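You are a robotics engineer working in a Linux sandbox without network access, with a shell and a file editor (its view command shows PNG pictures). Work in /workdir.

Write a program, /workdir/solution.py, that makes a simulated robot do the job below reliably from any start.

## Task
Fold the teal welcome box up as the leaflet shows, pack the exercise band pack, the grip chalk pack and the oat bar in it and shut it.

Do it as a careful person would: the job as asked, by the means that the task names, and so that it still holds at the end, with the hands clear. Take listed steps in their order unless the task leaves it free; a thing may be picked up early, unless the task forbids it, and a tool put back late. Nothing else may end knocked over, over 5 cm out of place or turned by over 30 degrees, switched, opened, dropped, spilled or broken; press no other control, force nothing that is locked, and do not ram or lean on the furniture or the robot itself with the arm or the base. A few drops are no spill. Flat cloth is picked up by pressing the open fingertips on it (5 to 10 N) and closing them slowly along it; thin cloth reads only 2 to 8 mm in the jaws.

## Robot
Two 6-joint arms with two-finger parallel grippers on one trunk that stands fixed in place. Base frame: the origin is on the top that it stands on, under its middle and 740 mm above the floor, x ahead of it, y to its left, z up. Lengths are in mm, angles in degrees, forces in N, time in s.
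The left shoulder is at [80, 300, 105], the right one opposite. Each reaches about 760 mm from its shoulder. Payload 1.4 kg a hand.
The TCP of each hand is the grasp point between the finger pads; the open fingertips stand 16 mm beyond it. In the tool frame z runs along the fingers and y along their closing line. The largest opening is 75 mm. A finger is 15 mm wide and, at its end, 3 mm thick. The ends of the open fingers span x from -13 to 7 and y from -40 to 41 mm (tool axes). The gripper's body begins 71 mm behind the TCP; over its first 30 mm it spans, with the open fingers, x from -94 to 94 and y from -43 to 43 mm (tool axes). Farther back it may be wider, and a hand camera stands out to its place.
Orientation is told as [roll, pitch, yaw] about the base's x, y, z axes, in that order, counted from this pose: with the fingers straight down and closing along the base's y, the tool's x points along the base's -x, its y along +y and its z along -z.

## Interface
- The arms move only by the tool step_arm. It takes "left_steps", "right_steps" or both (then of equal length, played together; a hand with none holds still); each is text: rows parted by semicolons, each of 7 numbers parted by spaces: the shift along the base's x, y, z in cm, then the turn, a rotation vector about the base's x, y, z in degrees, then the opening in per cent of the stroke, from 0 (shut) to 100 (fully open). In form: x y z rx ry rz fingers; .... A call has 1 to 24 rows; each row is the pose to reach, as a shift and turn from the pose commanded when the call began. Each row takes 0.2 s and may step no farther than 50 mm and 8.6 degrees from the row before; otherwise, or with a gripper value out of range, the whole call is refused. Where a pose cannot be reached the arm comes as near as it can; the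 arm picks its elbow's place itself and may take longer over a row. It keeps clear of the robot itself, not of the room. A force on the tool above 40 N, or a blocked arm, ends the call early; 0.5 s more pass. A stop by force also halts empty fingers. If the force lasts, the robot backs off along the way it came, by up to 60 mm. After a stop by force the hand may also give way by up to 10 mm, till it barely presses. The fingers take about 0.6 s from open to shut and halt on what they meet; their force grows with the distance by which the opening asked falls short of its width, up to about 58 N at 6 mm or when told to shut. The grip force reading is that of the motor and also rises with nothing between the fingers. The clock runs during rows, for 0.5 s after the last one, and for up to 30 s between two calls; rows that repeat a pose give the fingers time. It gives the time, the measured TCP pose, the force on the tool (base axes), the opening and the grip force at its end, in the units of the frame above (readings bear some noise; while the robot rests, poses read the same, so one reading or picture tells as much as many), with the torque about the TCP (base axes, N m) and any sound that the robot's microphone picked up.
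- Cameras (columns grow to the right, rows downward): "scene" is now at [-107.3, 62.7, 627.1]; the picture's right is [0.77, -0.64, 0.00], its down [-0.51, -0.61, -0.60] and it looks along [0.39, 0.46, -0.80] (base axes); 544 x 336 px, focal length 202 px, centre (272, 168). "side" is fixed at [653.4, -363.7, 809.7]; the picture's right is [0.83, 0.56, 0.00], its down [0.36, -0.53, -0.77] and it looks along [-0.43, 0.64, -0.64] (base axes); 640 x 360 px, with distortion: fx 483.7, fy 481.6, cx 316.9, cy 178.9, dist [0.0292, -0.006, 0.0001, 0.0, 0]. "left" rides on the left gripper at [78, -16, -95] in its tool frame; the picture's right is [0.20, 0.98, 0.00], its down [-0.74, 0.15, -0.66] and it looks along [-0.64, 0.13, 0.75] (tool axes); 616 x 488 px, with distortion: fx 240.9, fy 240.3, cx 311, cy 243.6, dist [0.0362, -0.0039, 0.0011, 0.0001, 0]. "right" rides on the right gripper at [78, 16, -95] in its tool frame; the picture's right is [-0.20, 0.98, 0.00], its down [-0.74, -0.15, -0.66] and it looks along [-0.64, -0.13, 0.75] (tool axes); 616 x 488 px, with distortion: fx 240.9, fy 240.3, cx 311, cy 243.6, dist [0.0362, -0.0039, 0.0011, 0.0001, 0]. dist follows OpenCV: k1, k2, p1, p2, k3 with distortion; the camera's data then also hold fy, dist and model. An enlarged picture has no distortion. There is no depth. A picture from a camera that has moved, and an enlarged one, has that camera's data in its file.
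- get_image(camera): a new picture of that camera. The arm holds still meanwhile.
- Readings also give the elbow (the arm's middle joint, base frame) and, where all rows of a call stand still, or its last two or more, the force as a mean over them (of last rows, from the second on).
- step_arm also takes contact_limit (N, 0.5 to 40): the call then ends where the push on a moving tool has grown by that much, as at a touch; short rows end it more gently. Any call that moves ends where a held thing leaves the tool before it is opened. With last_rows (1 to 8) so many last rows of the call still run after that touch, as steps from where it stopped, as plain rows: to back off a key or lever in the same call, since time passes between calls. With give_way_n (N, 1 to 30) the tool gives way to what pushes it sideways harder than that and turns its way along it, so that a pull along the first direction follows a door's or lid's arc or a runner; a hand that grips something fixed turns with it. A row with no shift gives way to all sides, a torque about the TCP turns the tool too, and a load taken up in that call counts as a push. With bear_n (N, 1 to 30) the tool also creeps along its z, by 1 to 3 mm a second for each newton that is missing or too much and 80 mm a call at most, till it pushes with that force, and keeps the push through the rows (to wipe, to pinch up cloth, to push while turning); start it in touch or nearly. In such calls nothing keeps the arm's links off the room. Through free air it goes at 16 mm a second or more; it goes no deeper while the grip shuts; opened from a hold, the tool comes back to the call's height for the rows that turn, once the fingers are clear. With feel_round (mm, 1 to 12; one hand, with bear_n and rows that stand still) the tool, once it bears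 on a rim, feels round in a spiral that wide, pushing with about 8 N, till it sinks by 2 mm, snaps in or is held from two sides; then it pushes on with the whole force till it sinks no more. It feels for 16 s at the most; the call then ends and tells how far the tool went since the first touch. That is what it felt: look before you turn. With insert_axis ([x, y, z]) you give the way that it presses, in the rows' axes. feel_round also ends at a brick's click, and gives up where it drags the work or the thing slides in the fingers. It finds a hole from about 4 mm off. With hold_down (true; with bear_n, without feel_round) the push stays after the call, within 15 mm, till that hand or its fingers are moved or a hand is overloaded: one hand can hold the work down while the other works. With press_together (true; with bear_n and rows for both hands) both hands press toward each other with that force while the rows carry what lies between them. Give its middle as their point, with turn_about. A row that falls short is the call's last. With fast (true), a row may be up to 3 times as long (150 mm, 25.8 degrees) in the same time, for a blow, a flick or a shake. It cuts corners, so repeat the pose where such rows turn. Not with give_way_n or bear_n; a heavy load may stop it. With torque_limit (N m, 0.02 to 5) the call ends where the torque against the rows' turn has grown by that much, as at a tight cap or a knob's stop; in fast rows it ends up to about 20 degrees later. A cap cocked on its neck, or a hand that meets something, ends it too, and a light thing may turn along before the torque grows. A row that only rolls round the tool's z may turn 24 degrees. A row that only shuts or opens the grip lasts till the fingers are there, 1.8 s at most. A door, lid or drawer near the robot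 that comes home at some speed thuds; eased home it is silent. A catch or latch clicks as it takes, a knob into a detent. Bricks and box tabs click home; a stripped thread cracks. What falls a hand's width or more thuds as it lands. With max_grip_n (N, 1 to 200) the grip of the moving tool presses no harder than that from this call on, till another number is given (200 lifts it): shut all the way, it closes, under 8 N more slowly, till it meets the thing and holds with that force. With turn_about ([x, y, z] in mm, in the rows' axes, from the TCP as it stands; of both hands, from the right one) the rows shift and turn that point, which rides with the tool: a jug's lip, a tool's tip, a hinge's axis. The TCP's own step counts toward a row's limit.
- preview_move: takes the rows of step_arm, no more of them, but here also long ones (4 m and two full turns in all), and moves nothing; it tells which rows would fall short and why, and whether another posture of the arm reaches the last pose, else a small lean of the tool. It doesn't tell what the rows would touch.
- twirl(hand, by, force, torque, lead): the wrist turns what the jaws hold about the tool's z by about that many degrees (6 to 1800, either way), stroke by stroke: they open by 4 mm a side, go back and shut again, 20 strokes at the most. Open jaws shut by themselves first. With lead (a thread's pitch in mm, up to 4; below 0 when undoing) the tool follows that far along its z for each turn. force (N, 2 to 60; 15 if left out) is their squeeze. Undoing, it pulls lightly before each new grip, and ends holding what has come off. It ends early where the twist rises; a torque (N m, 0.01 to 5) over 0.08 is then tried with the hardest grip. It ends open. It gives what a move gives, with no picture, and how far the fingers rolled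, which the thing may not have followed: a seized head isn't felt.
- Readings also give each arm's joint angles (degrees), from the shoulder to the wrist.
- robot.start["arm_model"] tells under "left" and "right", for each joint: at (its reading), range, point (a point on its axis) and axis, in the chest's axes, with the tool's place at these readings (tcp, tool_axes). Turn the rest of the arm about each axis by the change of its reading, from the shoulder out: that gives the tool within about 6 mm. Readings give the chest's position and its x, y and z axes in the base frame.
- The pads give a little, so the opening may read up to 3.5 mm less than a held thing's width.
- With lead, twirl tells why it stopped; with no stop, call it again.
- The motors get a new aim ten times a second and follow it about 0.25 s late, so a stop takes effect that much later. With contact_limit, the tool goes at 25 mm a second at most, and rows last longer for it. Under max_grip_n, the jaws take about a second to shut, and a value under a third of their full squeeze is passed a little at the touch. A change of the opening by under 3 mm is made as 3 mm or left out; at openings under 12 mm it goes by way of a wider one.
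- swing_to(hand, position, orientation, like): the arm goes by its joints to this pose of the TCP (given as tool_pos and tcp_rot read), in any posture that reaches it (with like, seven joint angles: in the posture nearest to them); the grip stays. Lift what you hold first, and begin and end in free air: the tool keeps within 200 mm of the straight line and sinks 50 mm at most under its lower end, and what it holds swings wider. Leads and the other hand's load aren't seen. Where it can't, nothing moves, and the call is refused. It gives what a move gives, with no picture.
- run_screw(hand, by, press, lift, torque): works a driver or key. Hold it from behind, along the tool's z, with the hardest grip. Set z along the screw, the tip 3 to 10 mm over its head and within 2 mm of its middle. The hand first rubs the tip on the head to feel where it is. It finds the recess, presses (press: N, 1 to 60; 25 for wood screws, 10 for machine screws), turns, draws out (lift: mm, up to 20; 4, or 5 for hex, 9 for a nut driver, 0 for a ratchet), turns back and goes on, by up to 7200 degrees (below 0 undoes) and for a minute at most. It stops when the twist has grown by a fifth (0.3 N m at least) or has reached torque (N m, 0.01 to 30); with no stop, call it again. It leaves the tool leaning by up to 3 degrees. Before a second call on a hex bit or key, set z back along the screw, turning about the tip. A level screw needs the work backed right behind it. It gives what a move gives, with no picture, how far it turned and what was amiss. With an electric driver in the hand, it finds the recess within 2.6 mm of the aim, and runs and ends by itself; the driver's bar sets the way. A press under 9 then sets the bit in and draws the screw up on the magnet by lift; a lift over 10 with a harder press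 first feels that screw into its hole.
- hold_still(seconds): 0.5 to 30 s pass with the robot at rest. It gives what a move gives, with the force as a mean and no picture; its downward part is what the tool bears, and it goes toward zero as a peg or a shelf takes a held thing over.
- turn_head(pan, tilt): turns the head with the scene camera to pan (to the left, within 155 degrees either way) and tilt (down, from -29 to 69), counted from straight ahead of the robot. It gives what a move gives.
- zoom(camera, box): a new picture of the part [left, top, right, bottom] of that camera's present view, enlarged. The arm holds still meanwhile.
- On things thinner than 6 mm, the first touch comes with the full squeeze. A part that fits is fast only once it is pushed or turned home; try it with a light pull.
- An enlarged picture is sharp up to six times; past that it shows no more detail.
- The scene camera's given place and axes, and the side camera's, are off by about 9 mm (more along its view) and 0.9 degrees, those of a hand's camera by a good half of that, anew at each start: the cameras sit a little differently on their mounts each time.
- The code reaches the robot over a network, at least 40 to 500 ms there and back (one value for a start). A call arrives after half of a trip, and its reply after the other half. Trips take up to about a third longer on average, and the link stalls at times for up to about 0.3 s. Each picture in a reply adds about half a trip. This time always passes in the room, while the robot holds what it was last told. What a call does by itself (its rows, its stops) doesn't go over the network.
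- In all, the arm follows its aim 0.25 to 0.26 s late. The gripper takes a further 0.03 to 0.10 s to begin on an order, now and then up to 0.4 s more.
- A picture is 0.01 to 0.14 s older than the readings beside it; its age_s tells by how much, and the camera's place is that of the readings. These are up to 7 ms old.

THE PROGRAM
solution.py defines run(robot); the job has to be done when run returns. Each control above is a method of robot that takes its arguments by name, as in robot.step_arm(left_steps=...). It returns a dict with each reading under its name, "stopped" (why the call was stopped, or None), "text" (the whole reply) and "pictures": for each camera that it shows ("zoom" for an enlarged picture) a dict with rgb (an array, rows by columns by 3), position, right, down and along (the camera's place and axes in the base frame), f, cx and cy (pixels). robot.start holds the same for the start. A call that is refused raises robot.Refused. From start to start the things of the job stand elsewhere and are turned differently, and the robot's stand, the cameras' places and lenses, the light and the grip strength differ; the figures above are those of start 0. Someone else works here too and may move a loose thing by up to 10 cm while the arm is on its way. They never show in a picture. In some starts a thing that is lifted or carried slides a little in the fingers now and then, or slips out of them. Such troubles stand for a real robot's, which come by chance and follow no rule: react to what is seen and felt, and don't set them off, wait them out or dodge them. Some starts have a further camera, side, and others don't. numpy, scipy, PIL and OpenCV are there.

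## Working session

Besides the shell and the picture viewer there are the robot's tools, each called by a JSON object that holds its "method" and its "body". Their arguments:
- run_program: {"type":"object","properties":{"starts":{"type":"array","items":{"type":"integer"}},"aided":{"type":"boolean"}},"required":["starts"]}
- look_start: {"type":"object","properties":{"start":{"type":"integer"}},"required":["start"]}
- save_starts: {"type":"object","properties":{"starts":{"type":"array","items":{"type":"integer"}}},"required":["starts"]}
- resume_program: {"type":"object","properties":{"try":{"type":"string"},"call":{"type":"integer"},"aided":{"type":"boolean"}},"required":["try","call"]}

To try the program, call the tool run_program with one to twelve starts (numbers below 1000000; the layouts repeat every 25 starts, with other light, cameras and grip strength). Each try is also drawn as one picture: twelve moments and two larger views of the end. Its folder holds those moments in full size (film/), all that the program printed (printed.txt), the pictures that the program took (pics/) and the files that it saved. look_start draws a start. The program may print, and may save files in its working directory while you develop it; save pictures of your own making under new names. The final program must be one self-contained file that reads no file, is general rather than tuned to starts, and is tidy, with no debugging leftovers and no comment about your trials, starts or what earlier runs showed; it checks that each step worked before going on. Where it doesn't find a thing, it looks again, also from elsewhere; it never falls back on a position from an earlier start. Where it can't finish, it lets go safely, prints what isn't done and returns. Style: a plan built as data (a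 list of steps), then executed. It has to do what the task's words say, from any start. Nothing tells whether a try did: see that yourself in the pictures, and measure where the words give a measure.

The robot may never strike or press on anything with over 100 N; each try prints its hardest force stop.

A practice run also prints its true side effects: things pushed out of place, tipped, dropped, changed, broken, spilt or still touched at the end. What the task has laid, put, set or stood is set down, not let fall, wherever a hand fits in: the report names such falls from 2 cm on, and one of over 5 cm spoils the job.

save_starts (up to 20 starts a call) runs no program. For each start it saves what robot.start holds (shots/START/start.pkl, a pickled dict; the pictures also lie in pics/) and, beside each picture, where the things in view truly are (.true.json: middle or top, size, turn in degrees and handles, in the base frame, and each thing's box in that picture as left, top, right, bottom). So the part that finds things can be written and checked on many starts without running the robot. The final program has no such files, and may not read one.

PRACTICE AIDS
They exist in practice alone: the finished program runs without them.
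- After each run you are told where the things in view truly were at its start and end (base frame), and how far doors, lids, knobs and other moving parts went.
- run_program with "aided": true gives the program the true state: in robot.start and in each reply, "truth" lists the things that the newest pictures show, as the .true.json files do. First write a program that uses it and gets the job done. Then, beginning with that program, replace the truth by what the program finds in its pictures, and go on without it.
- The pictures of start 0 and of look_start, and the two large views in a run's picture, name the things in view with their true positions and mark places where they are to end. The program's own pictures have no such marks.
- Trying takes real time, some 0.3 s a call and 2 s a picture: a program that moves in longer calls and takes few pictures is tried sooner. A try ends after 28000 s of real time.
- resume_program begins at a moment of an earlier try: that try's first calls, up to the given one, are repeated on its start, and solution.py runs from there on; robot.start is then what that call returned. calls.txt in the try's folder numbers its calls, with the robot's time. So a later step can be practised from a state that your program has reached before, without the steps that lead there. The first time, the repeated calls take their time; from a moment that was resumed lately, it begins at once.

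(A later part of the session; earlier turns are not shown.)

```bash
cd /workdir; cat src/c_vis.py src/d_cal.py
```

```text
# ----------------------------------------------------------------- the blank
# Box axes: origin under the middle of the floor, x toward the lid, z up.

EAR = [(57.5, 85), (57.5, 130.5), (61, 134.2), (94, 134.2), (108.5, 109.5), (109.5, 85)]
FRONT_EAR = [(-x, y) for x, y in EAR]
WING = [(114.5, 77.2), (117, 87), (123, 96), (132, 105), (143, 114), (160, 125), (193, 125), (210, 77.2)]
NOTCH = [(-101, 0), (-102.5, 5.5), (-106, 9.3), (-111.5, 11)]
TUCK_END = [(216, 72), (250, 72), (259, 69.6), (265.6, 63), (268, 54), (268, 0)]
HALF_OUTLINE = [
    NOTCH + [(-111.5, 85)] + FRONT_EAR[:0:-1],
    [(-55.5, 136), (-55.5, 146.3), (-51.5, 146.3), (-48.5, 208), (-39, 208)], [(-18, 208), (18, 208)],
    [(39, 208), (48.5, 208), (51.5, 146.3), (55.5, 146.3), (55.5, 136)],
    EAR[1:], WING[1:] + [(216, 77.2)] + TUCK_END,
    [(-17, 79), (-17, 83.6), (-39.5, 83.6), (-39.5, 79), (-17, 79)],
    [(17, 79), (39.5, 79), (39.5, 83.6), (17, 83.6), (17, 79)]]


def box_panels():
    """Each panel's parent, a point on its crease, the crease's axis, and its outline in the flat blank."""
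    def both(half):
        return half + [(x, -y) for x, y in half[::-1] if y]

    panels = {"floor": (None, (0, 0), EY, both([(-54, 88.3), (54, 88.3)])),
              "front": ("floor", (-54, 0), EY, both(NOTCH + [(-111.5, 85), (-54, 85)])),
              "back": ("floor", (54, 0), -EY, both([(54, 85), (112.2, 85)])),
              "lid": ("back", (112.2, 0), -EY, both([(112.2, 77.2), (216, 77.2)])),
              "tuck": ("lid", (216, 0), -EY, both(TUCK_END))}
    for h, s in SIGN.items():
        for name, parent, outline in (
                ("front ear", "front", FRONT_EAR), ("back ear", "back", EAR), ("wing", "lid", WING),
                ("wall", "floor", [(-55.5, 88.3), (-55.5, 146.3), (55.5, 146.3), (55.5, 88.3)]),
                ("top", h + " wall", [(-51.5, 146.3), (-51.5, 153.1), (51.5, 153.1), (51.5, 146.3)]),
                ("inner", h + " top", [(-51.5, 153.1), (-48.5, 208), (48.5, 208), (51.5, 153.1)])):
            panels[f"{h} {name}"] = (parent, (0, s * outline[0][1]), s * EX, [(x, s * y) for x, y in outline])
    return panels


PANELS = box_panels()


def panel_pose(name, folds):
    """The turn and shift that take a panel from the flat blank to where it is with creases bent by folds."""
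    parent, point, axis, _ = PANELS[name]
    if parent is None:
        return np.eye(3), np.zeros(3)
    (A, t), R, pivot = panel_pose(parent, folds), rot(axis * folds.get(name, 0)), vec(*point, 1.5)
    return A @ R, A @ (pivot - R @ pivot) + t


def on_panel(name, folds, *P):
    R, t = panel_pose(name, folds)
    return R @ vec(*P) + t


def flat_outline():
    """Points along the cut edges of the flat blank, with their outward normals."""
    points, normals = [], []
    for line in HALF_OUTLINE:
        for a, b in zip(np.array(line, float), np.array(line[1:], float)):
            n, t = max(1, round(np.linalg.norm(b - a) / 5)), unit(b - a)
            for k in range(n):
                for s in (1, -1):
                    points.append([*((a + (b - a) * (k + 0.5) / n) * [1, s]), 3])
                    normals.append([-t[1], t[0] * s, 0])
    return np.array(points), np.array(normals)


FLAT_POINTS, FLAT_NORMALS = flat_outline()


def panel_rims():
    """Each panel's mask, and points round both its faces with their outward normals and whether the edge is cut."""
    masks, rims = {}, {}
    for name, (_, _, _, outline) in PANELS.items():
        outline = np.array(outline, float)
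        masks[name] = cv2.fillPoly(np.zeros((1200, 1200), np.uint8), [np.round(outline * 2 + 600).astype(np.int32)], 1)
        turning = np.sign(cv2.contourArea(outline.astype(np.float32), True))
        rim = []
        for a, b in zip(outline, np.roll(outline, -1, 0)):
            n, t = max(1, round(np.linalg.norm(b - a) / 5)), unit(b - a) * turning
            rim += [[*(a + (b - a) * (k + 0.5) / n), z, t[1], -t[0], 0] for k in range(n) for z in (0, 3)]
        rims[name] = np.array(rim)
    return masks, rims


MASKS, RIMS = panel_rims()
OUTSIDE = {name: cv2.distanceTransform(1 - mask, cv2.DIST_L2, 5) / 2 for name, mask in MASKS.items()}


@lru_cache
def hand_points(hand, gap):
    """Points on a hand's surface, in tool axes from the fingertips. A finger is a triangle with its straight edge at +x."""
    def block(*spans):
        return np.stack(np.meshgrid(*[np.linspace(a, b, int((b - a) / 12) + 2) for a, b in spans]), -1).reshape(-1, 3)

    fingers = []
    for z in (0, 5, 10, 16, 22, 29, 36, 44, 52, 60, 68, 78):
        wide, thick = np.interp(z, (0, 8, 52, 68), (5, 13, 60, 93)), np.interp(z, (0, 20, 30, 65), (2.5, 5.5, 9, 27))
        fingers += [(x, s * (gap / 2 + y), -z) for s in (1, -1) for y in (0, thick) for x in np.linspace(-wide, 7, int(wide / 12) + 2)]
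    motor = [(31 * cosd(a) - 43, 31 * sind(a), -z) for a in range(0, 360, 24) for z in range(110, 215, 13)]
    side = -18 * SIGN[hand]
    stalk = [(x, side * x / 85 + y, x / 12 - z) for x in range(-10, 80, 10) for y in (-6, 6) for z in (132, 143)]
    return np.vstack([fingers, block((-93, 7), (-45, 45), (-103, -79)), block((-92, -70), (-17, 17), (-127, -110)), motor,
                      stalk, block((74, 106), (side - 15, side + 15), (-143, -111))])


def card_room(points, folds):
    """The least distance from points in box axes to the card."""
    least = np.inf
    for name in PANELS:
        R, t = panel_pose(name, folds)
        P = (points - t) @ R
        inside = np.clip(P[:, :2], -299, 299)
        u, v = (inside * 2 + 600.5).astype(int).T
        least = min(least, np.hypot(OUTSIDE[name][v, u] + np.abs(P[:, :2] - inside).max(1), P[:, 2] - 1.5).min() - 1.5)
    return least


def first_card(origin, points, poses):
    """For rays through points: how far along each the first card lies (1 at the point), and whether it shows a face."""
    near, face = np.full(len(points), np.inf), np.zeros(len(points), bool)
    for name, (R, t) in poses.items():
        o, d = (origin - t) @ R, (points - origin) @ R
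        for z in (0, 3):
            s = (z - o[2]) / np.where(np.abs(d[:, 2]) < 1e-6, 1e-6, d[:, 2])
            u, v = np.clip((o[:2] + s[:, None] * d[:, :2]) * 2 + 600.5, 0, 1199).astype(int).T
            hit = (MASKS[name][v, u] > 0) & (s > 0) & (s < near)
            near[hit], face[hit] = s[hit], (o[2] > 1.5) == (z == 3)
    return near, face


def rim_points(folds, chosen=None):
    """The rim points of the folded box and their normals and tangents, all or only the chosen."""
    parts = []
    for name, rim in RIMS.items():
        R, t = panel_pose(name, folds)
        parts.append(np.hstack([rim[:, :3] @ R.T + t, rim[:, 3:] @ R.T, np.cross(EZ, rim[:, 3:]) @ R.T]))
    parts = np.vstack(parts)
    return np.split(parts if chosen is None else parts[chosen], 3, axis=1)


RIM_PANEL = np.array([name for name, rim in RIMS.items() for _ in rim])


def seen_rims(cam, folds, balls):
    """Which rim points show as an edge of the teal, with no ball of the arms before them."""
    poses, origin = {name: panel_pose(name, folds) for name in PANELS}, cam["position"]
    P, N, T = rim_points(folds)
    rays = (P - origin) / np.linalg.norm(P - origin, axis=1)[:, None]
    out = np.cross(rays, T)
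    slant = (out * N).sum(1)
    out *= (np.sign(slant) / np.linalg.norm(out, axis=1))[:, None]
    near, face = first_card(origin, P - N * 1.0, poses)
    seen = face & (np.abs(near - 1) < 0.002) & first_card(origin, P - out * 3, poses)[1]
    for step in (0.9, 1.8):
        seen &= ~first_card(origin, P + out * step, poses)[1]
    for *middle, radius in balls:
        d = vec(*middle) - origin
        along = rays @ d
        seen &= (d @ d - along ** 2 > (radius + 4) ** 2) | (along > np.linalg.norm(P - origin, axis=1) + radius)
    return np.nonzero(seen)[0]


def teal_maps(rgb):
    """How teal each pixel is, whether it counts as card, and its brightness."""
    r, g, b = cv2.split(cv2.GaussianBlur(rgb.astype(np.float32), (0, 0), 0.7))
    total, teal = r + g + b + 12, (g + b) / 2 - r
    card = (2 * teal / total > 0.27) & ((b - g) / total < 0.2) & ((g - b) / total < 0.13)
    return teal, card.astype(np.float32), total / 3


def find_edges(maps, cam, P, N, T, span):
    """For outline points P with normals N and tangents T, the nearest place across the outline where the card ends."""
    teal, card, light = maps
    uv = project(cam, P)
    t = project(cam, P + T * 0.5) - uv
    n = np.column_stack([t[:, 1], -t[:, 0]])
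    n /= np.linalg.norm(n, axis=1)[:, None] + 1e-9
    n *= np.sign(((project(cam, P + N * 0.5) - uv) * n).sum(1))[:, None]
    d = P - cam["position"]
    ok = (d @ cam["along"] > 0.45 * np.linalg.norm(d, axis=1)) & (uv > 2).all(1) & (uv < vec(*teal.shape[::-1]) - 2).all(1)
    s = np.arange(-span - 3, span + 3.1, 0.5)
    grid = np.where(ok[:, None, None], uv[:, None] + n[:, None] * s[None, :, None], 0)
    T, C, L = sample(teal, grid), sample(card, grid) > 0.5, sample(light, grid)
    hit = np.zeros(C.shape, bool)
    hit[:, 6:-7] = C[:, 6:-7] & ~C[:, 7:-6] & C[:, 2:-11] & ~C[:, 10:-3]
    nearest = np.where(hit, np.abs(s), 1e3).argmin(1)
    ok &= hit.any(1)
    off = np.zeros(len(P))
    for i in np.nonzero(ok)[0]:
        j = nearest[i]
        a = T[i, j - 6:j + 8]
        half = (a[:4].mean() + a[-4:].min()) / 2
        k = np.argmax(a < half)
        hidden = a[-4:].min() > -3 and L[i, j + 6] < 0.8 * L[i, j - 5]
        if np.isnan(a).any() or hidden or k == 0:
            ok[i] = False
        else:
            off[i] = s[j - 7 + k] + 0.5 * (a[k - 1] - half) / (a[k - 1] - a[k])
    return ok, uv + n * off[:, None], n


def fit_outline(cam, place, spread, spans):
    """Fit a picture to the flat blank. place(x) gives the camera in box axes for parameters x.

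    Returns x, its information matrix, and the count of outline points that agree."""
    maps, x, spread = teal_maps(cam["rgb"]), np.zeros(len(spread)), np.asarray(spread, float)
    for span in spans:
        ok, found, n = find_edges(maps, place(x), FLAT_POINTS, FLAT_NORMALS, np.cross(EZ, FLAT_NORMALS), span)

        def miss(x):
            return ((project(place(x), FLAT_POINTS[ok]) - found[ok]) * n[ok]).sum(1)

        scale = max(0.5, span / 5)
        for _ in range(4):
            r = miss(x)
            jac = np.column_stack([(miss(x + d) - r) / 0.01 for d in np.eye(len(x)) * 0.01])
            w = 1 / (1 + (r / scale) ** 2) / scale ** 2 / (4 if span > 6 else 1)
            info = jac.T @ (jac * w[:, None])
            x = x - np.linalg.solve(info + np.diag(spread ** -2), jac.T @ (w * r) + x / spread ** 2)
    return x, info, int((np.abs(miss(x)) < 1).sum())


def fit_box(cam, box, folds, spread, balls, spans):
    """Fit the box's place and the angles of the creases named in spread to a picture.

    Returns the place, the angles, their standard errors, and for each panel the rim points that agree and that should show."""
    maps, names = teal_maps(cam["rgb"]), list(spread)[1:]
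    spread = np.r_[spread["box"], [spread[n] for n in names]]
    x = np.zeros(len(spread))

    def state(x):
        return in_box(cam, box + x[:3]), {**folds, **{n: folds.get(n, 0) + v for n, v in zip(names, x[3:])}}

    for span in spans:
        view, bent = state(x)
        R = rot_z(-box[2] - x[2])
        seen = seen_rims(view, bent, np.column_stack([(balls[:, :3] - [*(box + x[:3])[:2], 0]) @ R.T, balls[:, 3]]))
        ok, found, n = find_edges(maps, view, *rim_points(bent, seen), span)

        def miss(x):
            view, bent = state(x)
            return ((project(view, rim_points(bent, seen[ok])[0]) - found[ok]) * n[ok]).sum(1)

        scale = max(0.7, span / 5)
        jac = np.column_stack([(miss(x + d) - miss(x)) / 0.01 for d in np.eye(len(x)) * 0.01])
        for _ in range(4):
            r = miss(x)
            w = 1 / (1 + (r / scale) ** 2) / scale ** 2 / 4
            info = jac.T @ (jac * w[:, None]) + np.diag(spread ** -2.0)
            x = x - np.linalg.solve(info, jac.T @ (w * r) + x / spread ** 2)
    agree = RIM_PANEL[seen[ok][np.abs(miss(x)) < 1.5]]
    errors = dict(zip(["x", "y", "yaw"] + names, np.sqrt(np.diag(np.linalg.inv(info)))))
    return box + x[:3], state(x)[1], errors, {name: ((agree == name).sum(), (RIM_PANEL[seen] == name).sum()) for name in PANELS}


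def in_box(cam, box):
    """The camera in the axes of a box that stands at (x, y, yaw)."""
    R = rot_z(-box[2])
    return placed(cam, R @ (cam["position"] - [box[0], box[1], 0]), R @ cam_axes(cam))


def search_blank(cam):
    """Rough (x, y, yaw) of the flat blank: the turn and shift that best cover the teal on the table."""
    cell, x0, y0, n = 4.0, -200.0, -400.0, (190, 290)
    X, Y = np.meshgrid(x0 + cell * np.arange(n[0]), y0 + cell * np.arange(n[1]), indexing="ij")
    uv = project(cam, np.dstack([X, Y, X * 0 + 3]))
    teal, card, light = (np.nan_to_num(sample(m, uv)) for m in teal_maps(cam["rgb"]))
    evidence = (card - (teal < -0.12 * light)).astype(np.float32)
    half = np.array([p for line in HALF_OUTLINE[:6] for p in line], float)
    shape = np.vstack([half, half[::-1] * [1, -1]])
    best, r = (0, None), 76
    padded = np.pad(evidence, r)
    for yaw in range(-180, 180, 3):
        model = np.zeros((2 * r + 1, 2 * r + 1), np.float32)
        cv2.fillPoly(model, [np.round((shape @ rot_z(yaw)[:2, :2].T)[:, ::-1] / cell + r).astype(np.int32)], 1)
        score = cv2.matchTemplate(padded, 2 * model - cv2.dilate(model, np.ones((9, 9))), cv2.TM_CCORR) / model.sum()
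        i, j = np.unravel_index(score.argmax(), score.shape)
        if score[i, j] > best[0]:
            best = (score[i, j], vec(x0 + cell * i, y0 + cell * j, yaw))
    return best[1] if best[0] > 0.45 else None


def find_tip(cam, p, R, side):
    """The pixel of the apex of one open finger, seen against something lighter."""
    red = cv2.GaussianBlur(cam["rgb"][..., 0].astype(np.float32), (0, 0), 0.6)
    origin = project(cam, p + R @ [0, 39 * side, TIP])
    d = unit(origin - project(cam, p + R @ [0, 40 * side, -4])) * cam["f"] / 135
    across = vec(-d[1], d[0])
    A, B = np.meshgrid(np.arange(-26, 22, 0.1), np.arange(-22, 22, 0.1), indexing="ij")
    patch = np.nan_to_num(sample(red, origin + A[..., None] * d + B[..., None] * across))
    back, finger = np.median(patch[200:]), np.percentile(patch[:60], 8)
    dark = cv2.morphologyEx((patch < (finger + back) / 2).astype(np.uint8), cv2.MORPH_OPEN, np.ones((9, 9)))
    labels = cv2.connectedComponents(dark)[1]
    root = labels[:5][labels[:5] > 0]
    if not len(root) or back < 1.4 * finger:
        return None
    blob = labels == np.bincount(root).argmax()
    i = np.nonzero(blob.any(1))[0].max()
    if not 70 < i < 440 or blob[i - 20].sum() > 100:
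        return None
    return origin + A[i, 0] * d + (B[0, 0] + 0.1 * np.nonzero(blob[i - 20:i - 5])[1].mean()) * across


# --------------------------------------------------------------- calibration

EDGE = 335
APEX = vec(4.5, 39, 16.8)
HEAD_SPREAD = vec(7, 7, 11, 0.6, 0.6, 0.6)
SPANS = (45, 35, 25, 16, 10, 6, 4, 3, 3)


class Eyes(Body):
    """The cameras, and the errors of cameras and arms as measured on the flat blank."""

    def __init__(self, robot):
        super().__init__(robot)
        self.head_err = np.zeros(6)
        self.head = {k: v for k, v in robot.start["pictures"]["scene"].items() if k != "rgb"}
        self.head_size = vec(*robot.start["pictures"]["scene"]["rgb"].shape[1::-1])
        self.places = []      # (x, y, yaw) of the blank, each time it lay somewhere new
        self.views = []
        self.tips = []
        self.box = None
        self.folds = {}       # the angle of each crease
        self.shown = {}       # for each panel, the rim points that agreed in the newest picture and that should have

    def head_camera(self, given, err=None):
        e, A = self.head_err if err is None else err, cam_axes(given)
        return given["position"] + A @ e[:3], A @ rot(e[3:])

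    def face(self, point):
        """Turn the head toward a point and return its whole picture."""
        d = point - vec(-120, 0, 620)
        self.note(self.robot.turn_head(pan=float(heading(d)), tilt=float(min(68, heading([np.hypot(*d[:2]), -d[2]])))))
        given = self.robot.get_image(camera="scene")["pictures"]["scene"]
        self.head = {k: v for k, v in given.items() if k != "rgb"}
        return placed(given, *self.head_camera(given))

    def close_up(self, point, half):
        """An enlarged head picture that reaches about half to each side of a point."""
        cam = placed(self.head, *self.head_camera(self.head))
        size = self.head_size * min(0.5, half * cam["f"] / ((point - cam["position"]) @ cam["along"]) / self.head_size[0])
        middle = np.clip(project(cam, point), size, self.head_size - size)
        given = self.robot.zoom(camera="scene", box=[int(v) for v in (*(middle - size), *(middle + size))])["pictures"]["zoom"]
        return dict(placed(given, *self.head_camera(given)), given={k: v for k, v in given.items() if k != "rgb"})

    def hand_view(self, hand, box=None):
        arm = self.arms[hand]
        if box is None:
            given = self.robot.get_image(camera=hand)["pictures"][hand]
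        else:
            given = self.robot.zoom(camera=hand, box=box)["pictures"]["zoom"]
        return placed(given, *arm.camera(way=arm.way))

    def see_tips(self, hand):
        """Measure where the open fingertips stand in the hand's own camera."""
        arm, lens = self.arms[hand], self.arms[hand].lens
        cam = placed(self.hand_view(hand, [int(lens["cx"] + d) if i % 2 == 0 else int(lens["cy"] + d)
                                           for i, d in enumerate((-125, -110, 125, 88))]), *arm.mount)
        found = [find_tip(cam, np.zeros(3), np.eye(3), side) for side in (1, -1)]
        if found[0] is None or found[1] is None or abs(np.linalg.norm(found[0] - found[1]) / cam["f"] - 0.575) > 0.08:
            return False
        del cam["rgb"]
        self.tips.append((hand, cam, np.array(found)))
        return True

    def add_view(self, source, cam, spread=(10, 10, 10, 3, 3, 3)):
        """Measure a camera's place against the flat blank and keep it for adjust."""
        start = in_box(cam, self.box)
        x, info, agree = fit_outline(cam, lambda x: shifted(start, x), spread, SPANS)
        if agree < 70:
            return False
        found = shifted(start, x)
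        floor = np.diag(vec(0.5, 0.5, 0.5, 0.12, 0.12, 0.12) ** 2) * (0.05 if source == "scene" else 1)
        weight = np.linalg.cholesky(np.linalg.inv(np.linalg.inv(info + 1e-3 * np.eye(6)) + floor)).T
        state = cam["given"] if source == "scene" else (self.arms[source].q, self.arms[source].way)
        self.views.append((source, state, len(self.places) - 1, found["position"], cam_axes(found), weight))
        return True

    def adjust(self):
        """Find the errors of head and arms, and the blank's places, that best explain all views."""
        n = len(ARM_SPREAD)
        spread = np.r_[HEAD_SPREAD, ARM_SPREAD, ARM_SPREAD]
        known = {}

        def split(x):
            e = x[:len(spread)] * spread
            return {"scene": e[:6], "left": e[6:6 + n], "right": e[6 + n:]}, x[len(spread):].reshape(-1, 3)

        def miss(x):
            errs, places = split(x)
            out = [x[:len(spread)]]
            for i, (source, state, k, p, A, weight) in enumerate(self.views):
                key = (i, errs[source].tobytes(), places[k].tobytes())
                if key not in known:
                    at, axes = (self.head_camera(state, errs[source]) if source == "scene"
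                                else self.arms[source].camera(state[0], errs[source], state[1]))
                    R = rot_z(-places[k][2])
                    turn = np.degrees(cv2.Rodrigues(R @ axes @ A.T)[0].ravel())
                    known[key] = weight @ np.r_[R @ (at - [*places[k][:2], 0]) - p, turn]
                out.append(known[key])
            for hand, cam, found in self.tips:
                e, (p, A) = errs[hand], self.arms[hand].mount
                seen = project(placed(cam, p + e[:3], rot(e[3:6]) @ A), [APEX, APEX * [1, -1, 1]])
                out.append(((seen - found) * 135 / cam["f"] / 0.3).ravel())
            return np.concatenate(out)

        x = np.r_[np.r_[self.head_err, self.arms["left"].err, self.arms["right"].err] / spread, np.ravel(self.places)]
        x = least_squares(miss, x, max_nfev=4).x
        fit = least_squares(miss, x, loss="soft_l1", f_scale=3, max_nfev=8)
        errs, places = split(fit.x)
        self.head_err, self.places, self.box = errs["scene"], list(places), places[-1].copy()
        for h in HANDS:
            self.arms[h].err = errs[h]
        return fit

    def to_base(self, *P):
        """A point given in box axes."""
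        return rot_z(self.box[2]) @ vec(*P).ravel() + [self.box[0], self.box[1], 0]

    def find_blank(self, near):
        """Find the flat blank with the head camera and take it as lying in a new place."""
        for point in (near, vec(200, 150, 0), vec(200, -50, 0), vec(150, 350, 0)):
            box = search_blank(self.face(point))
            if box is None:
                continue
            self.box = box
            self.places.append(box)
            if self.add_view("scene", self.close_up(self.to_base(50, 0, 0), 330)):
                self.adjust()
                return
            self.places.pop()
        raise Trouble("the flat box is not to be seen")

    def observe(self, spread=None, place=(8, 8, 3), at=(30, 0, 25), half=270):
        """Measure the box's place, and the creases named in spread, with the head camera."""
        balls = np.vstack([part for arm in self.arms.values() for part in arm.spheres(arm.q)])
        cam = self.close_up(self.to_base(*at), half)
        self.box, self.folds, errors, self.shown = fit_box(cam, self.box, self.folds, {"box": place, **(spread or {})}, balls, SPANS[2:])
        print('  seen #%d' % self.robot.n, self.box, ' '.join('%s=%.0f(%.1f,%d/%d)' % (''.join(w[0] for w in n.split()), self.folds[n], errors[n], *self.shown[n]) for n in spread or {}), '|', self.robot.angles())
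        return errors

    def survey(self, hand, count):
        """Look at the flat blank from a number of well spread postures of one arm."""
        arm, rng = self.arms[hand], np.random.default_rng(SIGN[hand] + 2)
        outline = FLAT_POINTS @ rot_z(self.box[2]).T + [*self.box[:2], 0]
        good = []
        for _ in range(400):
            p = self.to_base(*rng.uniform([-90, -110, 55], [90, 110, 150]))
            lean = [rng.uniform(-35, 35), rng.uniform(-55, 20), 0]
            R = rot_z(heading(p - arm.points[0])) @ rot(lean) @ rot_z(rng.uniform(-95, 95)) @ DOWN
            cam = placed(arm.lens, p + R @ arm.mount[0], R @ arm.mount[1])
            u, v = project(cam, outline).T
            if ((u > 0) & (u < 2 * cam["cx"]) & (v > 0) & (v < cam["cy"] + 15)).sum() < 110 or cam["position"][2] < 110:
                continue
            q, miss = arm.reach(p + R[:, 2] * TIP, R)
            if miss < 0.5 and np.minimum(q - arm.lo, arm.hi - q).min() > 3 and self.clearance(hand, q) > 45:
                good.append(q)
            if len(good) >= 60:
                break
        chosen = [good[0]]
        while len(chosen) < count:
            chosen.append(max(good, key=lambda q: min(np.linalg.norm((q - c) * [1.5, 1.5, 1, 1.5, 1.5, 0.7]) for c in chosen)))
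        while chosen:
            q = chosen.pop(int(np.argmin([np.abs(c - arm.aim).max() for c in chosen])))
            self.swing(hand, q)
            self.add_view(hand, self.hand_view(hand))
            if len(chosen) == count - 2:
                self.adjust()
        self.adjust()

    def limb_room(self, hand, q, box):
        """Room between a wrist and forearm at joints q and a box that stands at (x, y, yaw)."""
        own, limbs = self.arms[hand].spheres(q)
        return card_room((np.vstack([own[-2:], limbs[-4:]])[:, :3] - [*box[:2], 0]) @ rot_z(box[2]), self.folds) - 36

    def box_room(self, hand, q, grip):
        """Room between an arm at joints q and the box or the table."""
        p, R = self.arms[hand].tip(q)
        points = hand_points(hand, 0.75 * grip) @ R.T + p
        least = np.where(points[:, 0] < EDGE + 5, points[:, 2], 99).min()
        if self.box is None:
            return least
        return min(least, card_room((points - [*self.box[:2], 0]) @ rot_z(self.box[2]), self.folds), self.limb_room(hand, q, self.box))

    def swing(self, hand, q, grip=None):
        """Go to joints q by the joints, arching the way as far as it takes to stay clear of the box and the robot."""
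        arm, ways = self.arms[hand], []
        wide = max(arm.grip, arm.grip if grip is None else grip)
        wanted = min(30, *(self.box_room(hand, joints, wide) - 2 for joints in (q, arm.aim)))
        tight = min(15, *(self.clearance(hand, joints) - 1 for joints in (q, arm.aim)))
        tucked = (q + arm.aim) / 2
        tucked[1:5] = 25, 72, 80, 90
        for up, out, via in [(up, out, via) for via in ([], [tucked]) for up, out in (
                (0, 0), (30, 0), (60, 0), (0, 60), (100, 0), (60, 60), (100, 100), (150, 0), (150, 100))]:
            lift = vec(0, out * SIGN[hand], up)
            ends = [arm.solve(p + lift, R, joints, 40.0)[0] for joints in (arm.aim, q) for p, R in [arm.tip(joints)]]
            stations = [arm.aim, ends[0], *via, ends[1], q] if up or out else [arm.aim, *via, q]
            rows = [row for a, b in zip(stations, stations[1:]) for row in arm.arc(b, grip, a)]
            checked = [joints for (a, *_), (b, *_) in zip([(arm.aim,)] + rows, rows) for joints in ((a + b) / 2, b)]
            spare = min(min(self.box_room(hand, joints, wide) - wanted, self.clearance(hand, joints) - tight) for joints in checked)
            ways.append((spare, rows))
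            if spare >= 0:
                break
        spare, rows = max(ways, key=lambda way: way[0])
        if spare < 0: print('  tight swing', hand, spare, wanted, tight)
        return self.play(free=True, **{hand: rows})
```

```bash
cd /workdir; cat src/e_act.py src/dev.py
```

```text
# ------------------------------------------------------------------- motions

BRINK = vec(300, 60, -90)
PLACE = vec(272, 0, 0)
PRESS_SPOTS = [vec(-x, y * s) for s in (1, -1) for x, y in (
    (0, 180), (0, 120), (30, 120), (-30, 120), (80, 105), (82, 55), (80, 0), (-82, 55), (-80, 105), (-140, 50), (-190, 50), (-190, 0), (-240, 30))]


def mirrored(A, side):
    """Tool axes as given, or for side -1 their mirror image."""
    return vec(1, side, 1)[:, None] * A * vec(1, side, 1)


class Hands(Eyes):
    """The basic motions."""

    side = 1

    def go(self, hand, p, R, grip=None):
        q, miss = self.arms[hand].reach(p, R)
        if miss > 8:
            raise Trouble(f"the {hand} arm does not reach {np.round(p)}")
        self.swing(hand, q, grip)

    def keyed(self, P, A, gap=None, push=(0, 0, 0)):
        """A pose for line, from a key in box axes. While side is -1, keys stand for their mirror image."""
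        mirror, B = vec(1, self.side, 1), rot_z(self.box[2])
        return self.to_base(P * mirror), B @ mirrored(A, self.side), None if gap is None else gap / 0.75, B @ (push * mirror)

    def felt(self, hand):
        """Where the fingertips are, in the axes of keyed."""
        return rot_z(-self.box[2]) @ (self.arms[hand].tip()[0] - [*self.box[:2], 0]) * [1, self.side, 1]

    def move(self, hand, *keys, step=20, **options):
        """Go along straight lines through keys: fingertips, axes and, if given, gap and push."""
        return self.play(**{hand: self.arms[hand].line([self.keyed(*key) for key in keys], step)}, **options)

    def go_to(self, hand, *key):
        self.go(hand, *self.keyed(*key)[:3])

    def park(self, *hands):
        for h in hands:
            self.go(h, vec(230, 335 * SIGN[h], 70), mirrored(pointing(-90, 0, 0), SIGN[h]))
            if np.abs(self.arms[h].q - self.arms[h].aim).max() > 1.2:
                print('ANCHOR',h,self.arms[h].q - self.arms[h].aim)
                self.anchor(h)

    def use(self, hand):
        """Take keys as meant for the left hand, and mirror them for the right."""
        self.side = SIGN[hand]

    def shove(self, goal):
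        """Press the flat blank with both hands and slide it to goal (x, y, yaw), if two good spots to press are found."""
        def spot(point, t, z=0):
            x, y, yaw = self.box + (goal - self.box) * t
            return rot_z(yaw) @ vec(*point, 0) + [x, y, z]

        def fits(hand, point):
            ways = [spot(point, t) for t in np.linspace(0, 1, 5)]
            return all(125 < x < 312 and np.hypot(x - 60, y - 300 * SIGN[hand]) > 185 and -170 < y * SIGN[hand] < 330 for x, y, _ in ways)

        pairs = [(a, b) for a in PRESS_SPOTS if fits("left", a) for b in PRESS_SPOTS if fits("right", b)
                 if min((spot(a, t) - spot(b, t))[1] for t in (0, 1)) > 130 and np.linalg.norm(a - b) > 200]
        if not pairs:
            return False
        points = dict(zip(HANDS, max(pairs, key=lambda pair: np.linalg.norm(pair[0] - pair[1]))))
        n = int(max(np.linalg.norm(spot(p, 1) - spot(p, 0)) for p in points.values()) / 14) + 1
        axes = {h: mirrored(pointing(-90, 14, 0), SIGN[h]) for h in HANDS}
        for h in HANDS:
            self.go(h, spot(points[h], 0, 35), axes[h], 0)
        self.play(**{h: self.arms[h].line([(spot(p, 0, 10), axes[h]), (spot(p, 0, 1), axes[h], 0, -6 * EZ)], 8) for h, p in points.items()})
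        for k in range(0, n, 4):
            rows = {}
            for h, p in points.items():
                z, ts = self.arms[h].tip()[0][2], np.arange(k + 1, min(k + 4, n) + 1) / n
                rows[h] = self.arms[h].line([(spot(p, t, z), axes[h], 0, 4 * unit(spot(p, t) - spot(p, t - 0.01)) - 7 * EZ) for t in ts])
            if self.play(**rows):
                break
        self.play(**{h: self.arms[h].line([(p, axes[h]), (p + EZ * 50, axes[h])]) for h in HANDS for p in [self.arms[h].tip()[0]]})
        return True

    def lay_out(self):
        """Bring the flat blank between the arms, with one side over the table's edge."""
        near = vec(170, 200, 0)
        for _ in range(10):
            self.find_blank(near)
            way = BRINK - self.box
            way[2] = wrap(way[2])
            print(self.box, self.robot.angles()[:40])
            if (np.abs(way) < [7, 25, 5]).all():
                return
            if not any(self.shove(self.box + way * part) for part in (1.15, 1, 0.8, 0.6, 0.4, 0.2)):
                break
            self.park(*HANDS)
            near = vec(200, self.box[1] / 2, 0)
        raise Trouble("the flat box does not slide into place")

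import pickle, os
np.set_printoptions(suppress=True, precision=1, linewidth=200)
class Spy:
    def __init__(s,robot): s._r=robot; s.start=robot.start; s.Refused=robot.Refused; s.n=0; s.T={}; s.fresh=set(); s._up(robot.start)
    def _up(s,r):
        if r.get('truth'): s.fresh=set()
        for t in r.get('truth',[]):
            k=t['name'].replace('teal welcome box','').strip() or 'box'; s.T[k]=t; s.fresh.add(k)
        if r.get('stopped'): print('STOP call',s.n,r['stopped'][:90])
        for l in r.get('text','').split('\n'):
            if any(w in l.lower() for w in ('click','thud','sound','heard','crack')): print('  SOUND',s.n,l[-160:]); continue
            if ':' not in l or not any(l.startswith(x) for x in ('clock','left_','right_','chest','head','left joints','right joints')):
                if l and l!='taken' and 'stops so far' not in l and 'stopped in row' not in l and 'times;' not in l and 'enlarged' not in l: print('  TEXT',s.n,l[:200])
        return r
    def __getattr__(s,name):
        def f(**kw):
            s.n+=1; return s._up(getattr(s._r,name)(**kw))
        return f
    def angles(s):
        b=s.T.get('box')
        if not b: return ''
        return 'box %d,%d,%d y%d t%s '%(*b['centre'],wrap(b['yaw']+90),b.get('tilt'))+' '.join('%s=%.0f'%(''.join(w[0] for w in n.split())+('' if n in s.fresh else '?'),t['now']) for n,t in sorted(s.T.items()) if 'now' in t and abs(t['now'])>1.5)
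def show(b,tag,hands=HANDS):
    for h in hands:
        a=b.arms[h]; p,R=a.pose(); p1,R1=a.pose(a.aim); t=p+R[:,2]*TIP
        print(tag,h[0],'#%d'%b.robot.n,'tip',t,'off',t-p1-R1[:,2]*TIP,'dq',a.q-a.aim,'F',np.array(b.reply[h+'_ft_force']),'gap',b.gap(h))
def save(b,name):
    r=b.robot; b.robot=None; rep=b.reply; b.reply={k:v for k,v in rep.items() if k!='pictures'}
    pickle.dump((b.__dict__|{'arms':{h:a.__dict__ for h,a in b.arms.items()}},r.n,r.T),open(name+'.pkl','wb')); b.robot=r; print('CHECKPOINT',name,'call',r.n)
def restore(cls,robot,path):
    d,n,T=pickle.load(open(path,'rb')); b=cls.__new__(cls); b.folds={}; b.__dict__.update(d); arms={}
    for h,x in d['arms'].items(): arms[h]=Arm.__new__(Arm); arms[h].push=np.zeros(3); arms[h].__dict__.update(x)
    b.arms=arms; b.robot=Spy(robot); b.robot.n=n; b.robot.T=T|b.robot.T; return b


def preview(b,h,poses):
    a=b.arms[h]; p0,R0=a.chain(a.told)[:2]
    t='; '.join(' '.join('%.3f'%v for v in (*(p-p0)/10,*rotvec(R@R0.T),a.grip)) for p,R in poses)
    b.robot.n+=1; return b.robot._r.preview_move(**{h+'_steps':t})['text']

def tipbox(b,h):
    p,R=b.arms[h].pose(); return rot_z(-b.box[2])@(p+R[:,2]*TIP-[*b.box[:2],0])
def look(b,tag,hands=(),at=(0,0,20),half=260):
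    b.close_up(b.to_base(*at),half)
    print(tag,'#%d'%b.robot.n,*['%s%s F%s g%.1f'%(h[0],b.felt(h),rot_z(-b.box[2])@np.array(b.reply[h+'_ft_force'])*[1,b.side,1],b.gap(h)) for h in hands],b.robot.angles())
```

```bash
cd /workdir; cat src/f_fold.py src/g_lid.py
```

```text
# ------------------------------------------------------------------- folding

def other(hand):
    return "right" if hand == "left" else "left"


def ramp(a, start, end):
    return float(np.clip((a - start) / (end - start), 0, 1))


def between(table, a):
    """The row of a table, less its first column, where that column is a."""
    table = np.array(table, float)
    return [np.interp(a, table[:, 0], column) for column in table.T[1:]]


def touching(name, folds, point, A):
    """Where shut fingertips with axes A touch the outer face of a panel, those axes, and the face's inward normal."""
    R, t = panel_pose(name, folds)
    n = R @ EZ
    return R @ vec(*point, 0) + t - n * (6.5 * abs(n @ A[:, 0]) + 3 * abs(n @ A[:, 1])), A, n


def leaning(ahead, inward, camera):
    """Axes of fingers that point so many degrees toward +x and -y, with the camera at a heading."""
    azimuth = heading([ahead, -inward])
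    return pointing(azimuth, np.hypot(ahead, inward), camera + 90 - azimuth)


def beside(P, A, gap):
    """The middle of the jaws when the tip of the finger on the -y side is at P."""
    return P + A[:, 1] * np.sign(A[1, 1]) * gap / 2


FRONT_GRIP = leaning(0, 28, 90)


class Folder(Hands):
    def pin(self, hand, x, y, A, force, height=45):
        """Hold the card down with the shut fingers."""
        arm = self.arms[hand]
        self.go_to(hand, vec(x, y, height), A, 0)
        self.move(hand, (vec(x, y, 13), A))
        self.trim(hand, within=2)
        self.move(hand, (vec(x, y, 4), A), (vec(x, y, 3), A, 0, -6 * EZ), step=5)
        for _ in range(5):
            lack = force - self.reply[hand + "_ft_force"][2]
            if lack < 2:
                break
            self.play(**{hand: [(arm.aim, arm.grip, arm.push - min(lack, 6) * EZ)]})

    def unpin(self, hand, height=60):
        arm = self.arms[hand]
        p, R = arm.tip()
        self.play(**{hand: arm.line([(p, R), (p + EZ * 12, R), (p + EZ * height - R[:, 2] * [20, 20, 0], R)])})

    def sweep(self, hand, way, angles, force, most=12, chunk=3, tag=None):
        """Lead the fingertips along way(angle), which gives their place, their axes, the direction
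        in which the card resists, and perhaps their gap.

        The push in that direction grows with the fingertips' lag. Returns the lag at the end."""
        parts = [angles[k:k + chunk] for k in range(0, len(angles), chunk)]
        for k, part in enumerate(parts + [angles[-1:]] * 3):
            ways = [(*way(a), 0)[:4] for a in part]
            stopped = self.move(hand, *[(P, A, gap, force * along) for P, A, along, gap in ways])
            P, A, along, _ = ways[-1]
            lag = (P - self.felt(hand)) @ along
            if tag: look(self,'%s %d f%.1f lag%.1f'%(tag,part[-1],force,lag),[hand])
            if k >= len(parts) - 1 and not stopped and (lag < 2 or force >= most):
                break
            if not stopped:
                force = float(np.clip(force + 0.8 * lag / self.arms[hand].give(self.keyed(P, A, 0, along)[3]), 0, most))
        return lag

    def follow(self, hand, way, angles):
        """Go along way(angle) without pushing."""
        self.move(hand, *[way(a)[:2] for a in angles])

    def carry(self, goal):
        """Take the box by its front wall and bring it toward goal (x, y, yaw), as far as a wrist can turn."""
        start, turn, options = self.box.copy(), wrap(goal[2] - self.box[2]), []

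        def held(box, y, roll, z=37):
            return rot_z(box[2]) @ vec(-54, y, z) + [*box[:2], 0], pointing(box[2], 0, roll)

        for hand, y, roll, by in [(h, y, r, t) for h in HANDS for y in (-32, 32) for r in (0, 180) for t in (turn, turn - 360 * np.sign(turn))]:
            arm, way = self.arms[hand], []
            q = arm.reach(*held(start, y, roll))[0]
            for t in np.linspace(0, 1, 19):
                box = start + vec(*(goal[:2] - start[:2]), by) * t
                q, miss = arm.solve(*held(box, y, roll), q)
                if miss > 1 or abs(q[5]) > 110 or min(self.clearance(hand, q), self.limb_room(hand, q, box)) < 15:
                    break
                way.append(box)
            if way:
                options.append((abs(wrap(goal[2] - way[-1][2])) + np.linalg.norm(goal[:2] - way[-1][:2]) + abs(by) / 100, hand, y, roll, way))
        _, hand, y, roll, way = min(options, key=lambda option: option[0])
        arm, (p, R) = self.arms[hand], held(start, y, roll, 22)
        aside = rot_z(start[2]) @ EX * min(0, 22 - 57.5 * cosd(self.folds["front"]))
        self.go(hand, p + aside + 55 * EZ, R, 100)
        self.play(**{hand: arm.line([(p + aside, R), (p, R, 45), (p + 5 * EZ, R, 25), (p + 11 * EZ, R, 0), (p + 12 * EZ, R, 0)])})
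        self.play(**{hand: arm.line([held(box, y, roll, 34) for box in way], 14, 5)})
        self.box = way[-1].copy()
        p, R = held(self.box, y, roll, 34)
        self.play(**{hand: arm.line([(p, R, 20), (p, R, 60), (p, R, 100), (p, R, 100), (p - rot_z(self.box[2]) @ EX * 10 + 50 * EZ, R)])})
        self.park(hand)

    def dwell(self, seconds):
        """A crease that is held bent for a while springs back less."""
        self.note(self.robot.hold_still(seconds=seconds))

    def lift_front(self):
        """Lift the overhanging end of the front wall, so that it stays partly up."""
        A = pointing(0, 60, 0)

        def way(a):
            R, t = panel_pose("front", {"front": a})
            return R @ vec(-102, 66, 4 * ramp(a, 10, 50) - 7) + t, A, R @ EZ

        self.go_to("left", vec(-138, 66, 25), A, 0)
        self.move("left", (vec(-132, 66, -20), A), (vec(-102, 66, -18), A))
        self.sweep("left", way, np.arange(3, 118, 6), 3, 7)
        self.move("left", *[way(a)[:2] for a in range(105, 34, -10)], (vec(-115, 60, 32), A))
        self.folds["front"] = 60

    def lift_lid(self):
        """Lift the overhanging tuck, so that the back wall rises with the lid and stays partly up."""
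        A = pointing(180, 60, 180)

        def way(a):
            R, t = panel_pose("tuck", {"back": a, "lid": min(a, 10)})
            return R @ vec(252, 62, 6 * ramp(a, 20, 60) - 9) + t, pointing(180, *between([(0, 60), (70, 58), (120, 40)], a), 180), R @ EZ

        self.go_to("right", vec(292, 62, 25), A, 0)
        self.move("right", (vec(288, 62, -26), A), (vec(252, 62, -24), A))
        self.sweep("right", way, np.arange(0, 115, 6), 1, 3)
        self.dwell(3)
        self.move("right", *[way(a)[:2] for a in range(105, 34, -10)], (vec(230, 40, 80), A))
        self.folds["back"] = 60

    def wall_way(self, wall, a):
        A = pointing(0, 62, 0) if wall == "front" else pointing(180, *between([(70, 62), (135, 42)], a), 180)
        return touching(wall, {wall: a}, (-98, 18) if wall == "front" else (100, 0), A)

    def bend_wall(self, wall, hand):
        """Bend a wall that is partly up over as far as it goes."""
        P, A, _ = self.wall_way(wall, 50)
        self.go_to(hand, P * [1.4, 1, 1], A, 0)
        self.sweep(hand, lambda a: self.wall_way(wall, a), np.arange(51, 136, 6), 3, 7)
        self.folds[wall] = 135

    def let_go(self, hand, name, angle):
        """Let a panel that the fingertips hold bent rise with them, till they have turned back about its crease by angle."""
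        arm, (parent, point, axis, _) = self.arms[hand], PANELS[name]
        A, t = panel_pose(parent, self.folds)
        p, R = arm.tip()
        pivot, axis = self.to_base(A @ vec(*point, 1.5) + t), rot_z(self.box[2]) @ A @ axis
        self.play(**{hand: arm.line([(pivot + rot(-axis * a) @ (p - pivot), R) for a in np.linspace(0, angle, 7)])})

    def ear_way(self, wall, e):
        leans = {"front": [(45, -45, 30, 0), (80, -56, 35, -4), (125, -58, 34, -4), (150, -70, 27, -10)],
                 "back": [(-15, -124, 38, 34), (0, -106, 41, 16), (25, -90, 42, 0), (50, -63, 45, -27), (80, -45, 43, -45), (100, -43, 43, -45), (130, -27, 45, -48)]}
        name = f"left {wall} ear"
        return touching(name, {wall: self.folds[wall], name: e}, (70 if wall == "back" else -70, 125), pointing(*between(leans[wall], e)))

    def fold_ear(self, wall, hand, until=160, seconds=10):
        """Push an ear round and hold it overbent."""
        def way(e):
            return self.ear_way(wall, e)

        self.use(hand)
        name = f"{hand} {wall} ear"
        start = self.folds.get(name, 0) - 22
        P, A, _ = way(start)
        self.go_to(hand, P - A[:, 2] * 45, A, 0)
        self.move(hand, (P, A))
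        self.sweep(hand, way, np.linspace(start + 10, until, int((until - start) / 9)), 1.5, 5, 4)
        self.dwell(seconds)
        self.follow(hand, way, range(until - 10, 59, -10))
        P, A, _ = way(60)
        self.move(hand, (P - A[:, 2] * 50, A))
        self.folds[name] = 88

    def hold_front(self, hand):
        """Pinch the front wall, which stands it upright."""
        self.use(hand)
        A, P = FRONT_GRIP, on_panel("front", self.folds, -88, 51, 1.5)
        self.go_to(hand, P + [-6, 0, 0] - A[:, 2] * 50, A, 44)
        self.move(hand, (P + [-6, 0, -3], A), (P + [-3, 0, -3], A, 30), (P + [0, 0, -3], A, 15), *[(vec(-54.5, 51, 33), A, 0)] * 3)
        self.folds["front"] = 90

    def set_front(self, hand, height, force=0):
        """Lift the box by the pinched front wall, or press it on the table."""
        self.use(hand)
        key = vec(-54, 51, 33 + height), FRONT_GRIP, 0
        self.move(hand, key, *[(*key, -f * EZ) for f in (force / 4, force / 2)], step=8)
        if force:
            self.move(hand, (*key, -force * EZ))

    def release(self, hand, gap=50, height=50):
        """Stop pressing, open the jaws and draw the hand back."""
        arm = self.arms[hand]
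        p, R = arm.tip()
        self.play(**{hand: arm.line([(p, R), (p, R, 25), *[(p, R, gap / 0.75)] * 2])})
        self.play(**{hand: arm.line([(p, R, gap / 0.75), (p - R[:, 2] * height, R)])})

    def lid_corner(self, angle, away=0):
        """Jaws astride the lid, just above its crease, while the back wall stands at an angle."""
        A = rot(-EY * (angle - 90)) @ pointing(-90, 62, 90)
        return on_panel("lid", {"back": angle}, 127, 66, 1.5) - A[:, 2] * away, A

    def hold_back(self, hand):
        """Pinch the lid's lower corner, stand the back wall upright and press the box on the table."""
        self.use(hand)
        first = self.folds["back"]
        self.go_to(hand, *self.lid_corner(first, 70), 50)
        self.move(hand, self.lid_corner(first))
        self.trim(hand)
        look(self,'astride',[hand])
        self.move(hand, *[(*self.lid_corner(first), gap) for gap in (30, 15, 0, 0)])
        look(self,'pinch',[hand])
        self.move(hand, *[self.lid_corner(a) for a in np.linspace(first, 90, 6)], *[(*self.lid_corner(90), 0, -f * EZ) for f in (3, 6)])
        look(self,'upright',[hand])
        self.folds["back"] = 90

    def rise_way(self, w):
        """The back of the inner finger lifts the free edge of the side's flap."""
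        R, t = panel_pose("left wall", {"left wall": w})
        ahead, inward, gap, under, back = between([(0, -10, 50, 0, 12, 10), (30, -5, 45, 0, 12, 9), (60, 10, 30, 20, 10, 5), (88, 20, 20, 60, 9, 2.5)], w)
        A = leaning(ahead, inward, 180)
        return beside(R @ vec(-18 * ramp(w, 90, 40), 208 - under, -back) + t, A, gap), A, R @ EZ, gap

    def roll_way(self, a, wall=89):
        """The inner finger rolls the inner wall over, while the outer finger comes to hold the outer wall."""
        top = min(90, 0.62 * a)
        R, t = panel_pose("left inner", {"left wall": wall, "left top": top, "left inner": a - top})
        P = R @ vec(0, 198 + 6 * ramp(a, 60, 140), 0) + t + [-7 * ramp(a, 0, 80), 2.5 * max(0, cosd(a)), 0]
        ahead, inward, outer = between([(0, 20, 20, 150), (45, 28, 20, 116), (90, 33, 16, 104), (120, 33, 10, 93), (148, 33, 0, 90), (158, 33, 1, 89), (172, 33, 8, 89), (180, 33, 5, 89)], a)
        A, gap = leaning(ahead, inward, 180), min(70, (outer + 89 - wall - P[1]) / cosd(inward))
        return beside(P, A, gap), A, R @ EZ, gap

    def raise_side(self, hand):
        """The other hand lifts the box, so that a finger gets under the side's flap and can raise it."""
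        self.set_front(other(hand), 28)
        self.use(hand)
        P, A = self.rise_way(8)[:2]
        self.go_to(hand, P + [0, 35, 25], A, 0)
        self.move(hand, (P + [0, 30, 0], A))
        self.trim(hand)
        look(self,'before',[hand])
        self.move(hand, (P, A))
        look(self,'under',[hand])
        self.set_front(other(hand), 0, 11)
        self.use(hand)
        look(self,'down',[hand])
        self.sweep(hand, self.rise_way, np.linspace(12, 92, 16), 1.2, 2.5, 4, tag='rise')

    def roll_half(self, hand):
        self.use(hand)
        self.sweep(hand, self.roll_way, np.linspace(8, 92, 10), 2, 3, 5, tag='roll')

    def ease_side(self, hand):
        """Let the outer wall lean out a little, so that the back wall can pass its edge."""
        self.use(hand)
        self.move(hand, *[(P, A, gap, 2.5 * n) for wall in (84, 79, 74) for P, A, n, gap in [self.roll_way(92, wall)]])

    def roll_home(self, hand, wall=89):
        self.use(hand)
        for part in np.linspace(94, 180, 18).reshape(-1, 3):
            keys = [(P, A, gap, 2.5 * ramp(a, 170, 130) * n) for a in part for P, A, n, gap in [self.roll_way(a, wall + (89 - wall) * ramp(a, 88, 108))]]
            if self.move(hand, *keys):
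                self.move(hand, keys[-1])
            look(self,'roll %d'%part[-1],[hand])
        for inward in (0, 10, 0, 12, 0):
            self.move(hand, *[(vec(-7, 85, 10), leaning(33, inward, 180), 0)] * 2)
            look(self,'squeeze %d'%inward,[hand])
            if self.gap(hand) < 11 and not inward:
                break
        else:
            raise Trouble("the side wall does not go home")
        self.folds.update({hand + " wall": 90, hand + " top": 85, hand + " inner": 95})
        self.release(hand, 40, 65)

    def press_side(self, hand):
        """Press on the top of a side wall, which drives its tabs home and squares the box."""
        self.use(hand)
        A = leaning(22, 0, 90)
        self.go_to(hand, vec(-12, 83, 90), A, 0)
        self.move(hand, (vec(0, 83, 70), A))
        self.trim(hand)
        for force in (4, 9, 15):
            self.move(hand, (vec(0, 83, 61), A, 0, -force * EZ), step=5)
        look(self,'press',[hand])
        self.unpin(hand, 35)


# ------------------------------------------------------------------- the lid

def tuck_grip(folds, slant=32, away=0):
    """Jaws astride the tuck, from its free edge and slanting in from the side."""
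    R, t = panel_pose("tuck", folds)
    A = R @ rot(EY * 90) @ leaning(0, slant, 90)
    return R @ vec(236, 38, 1.5) + t - A[:, 2] * away, A
```

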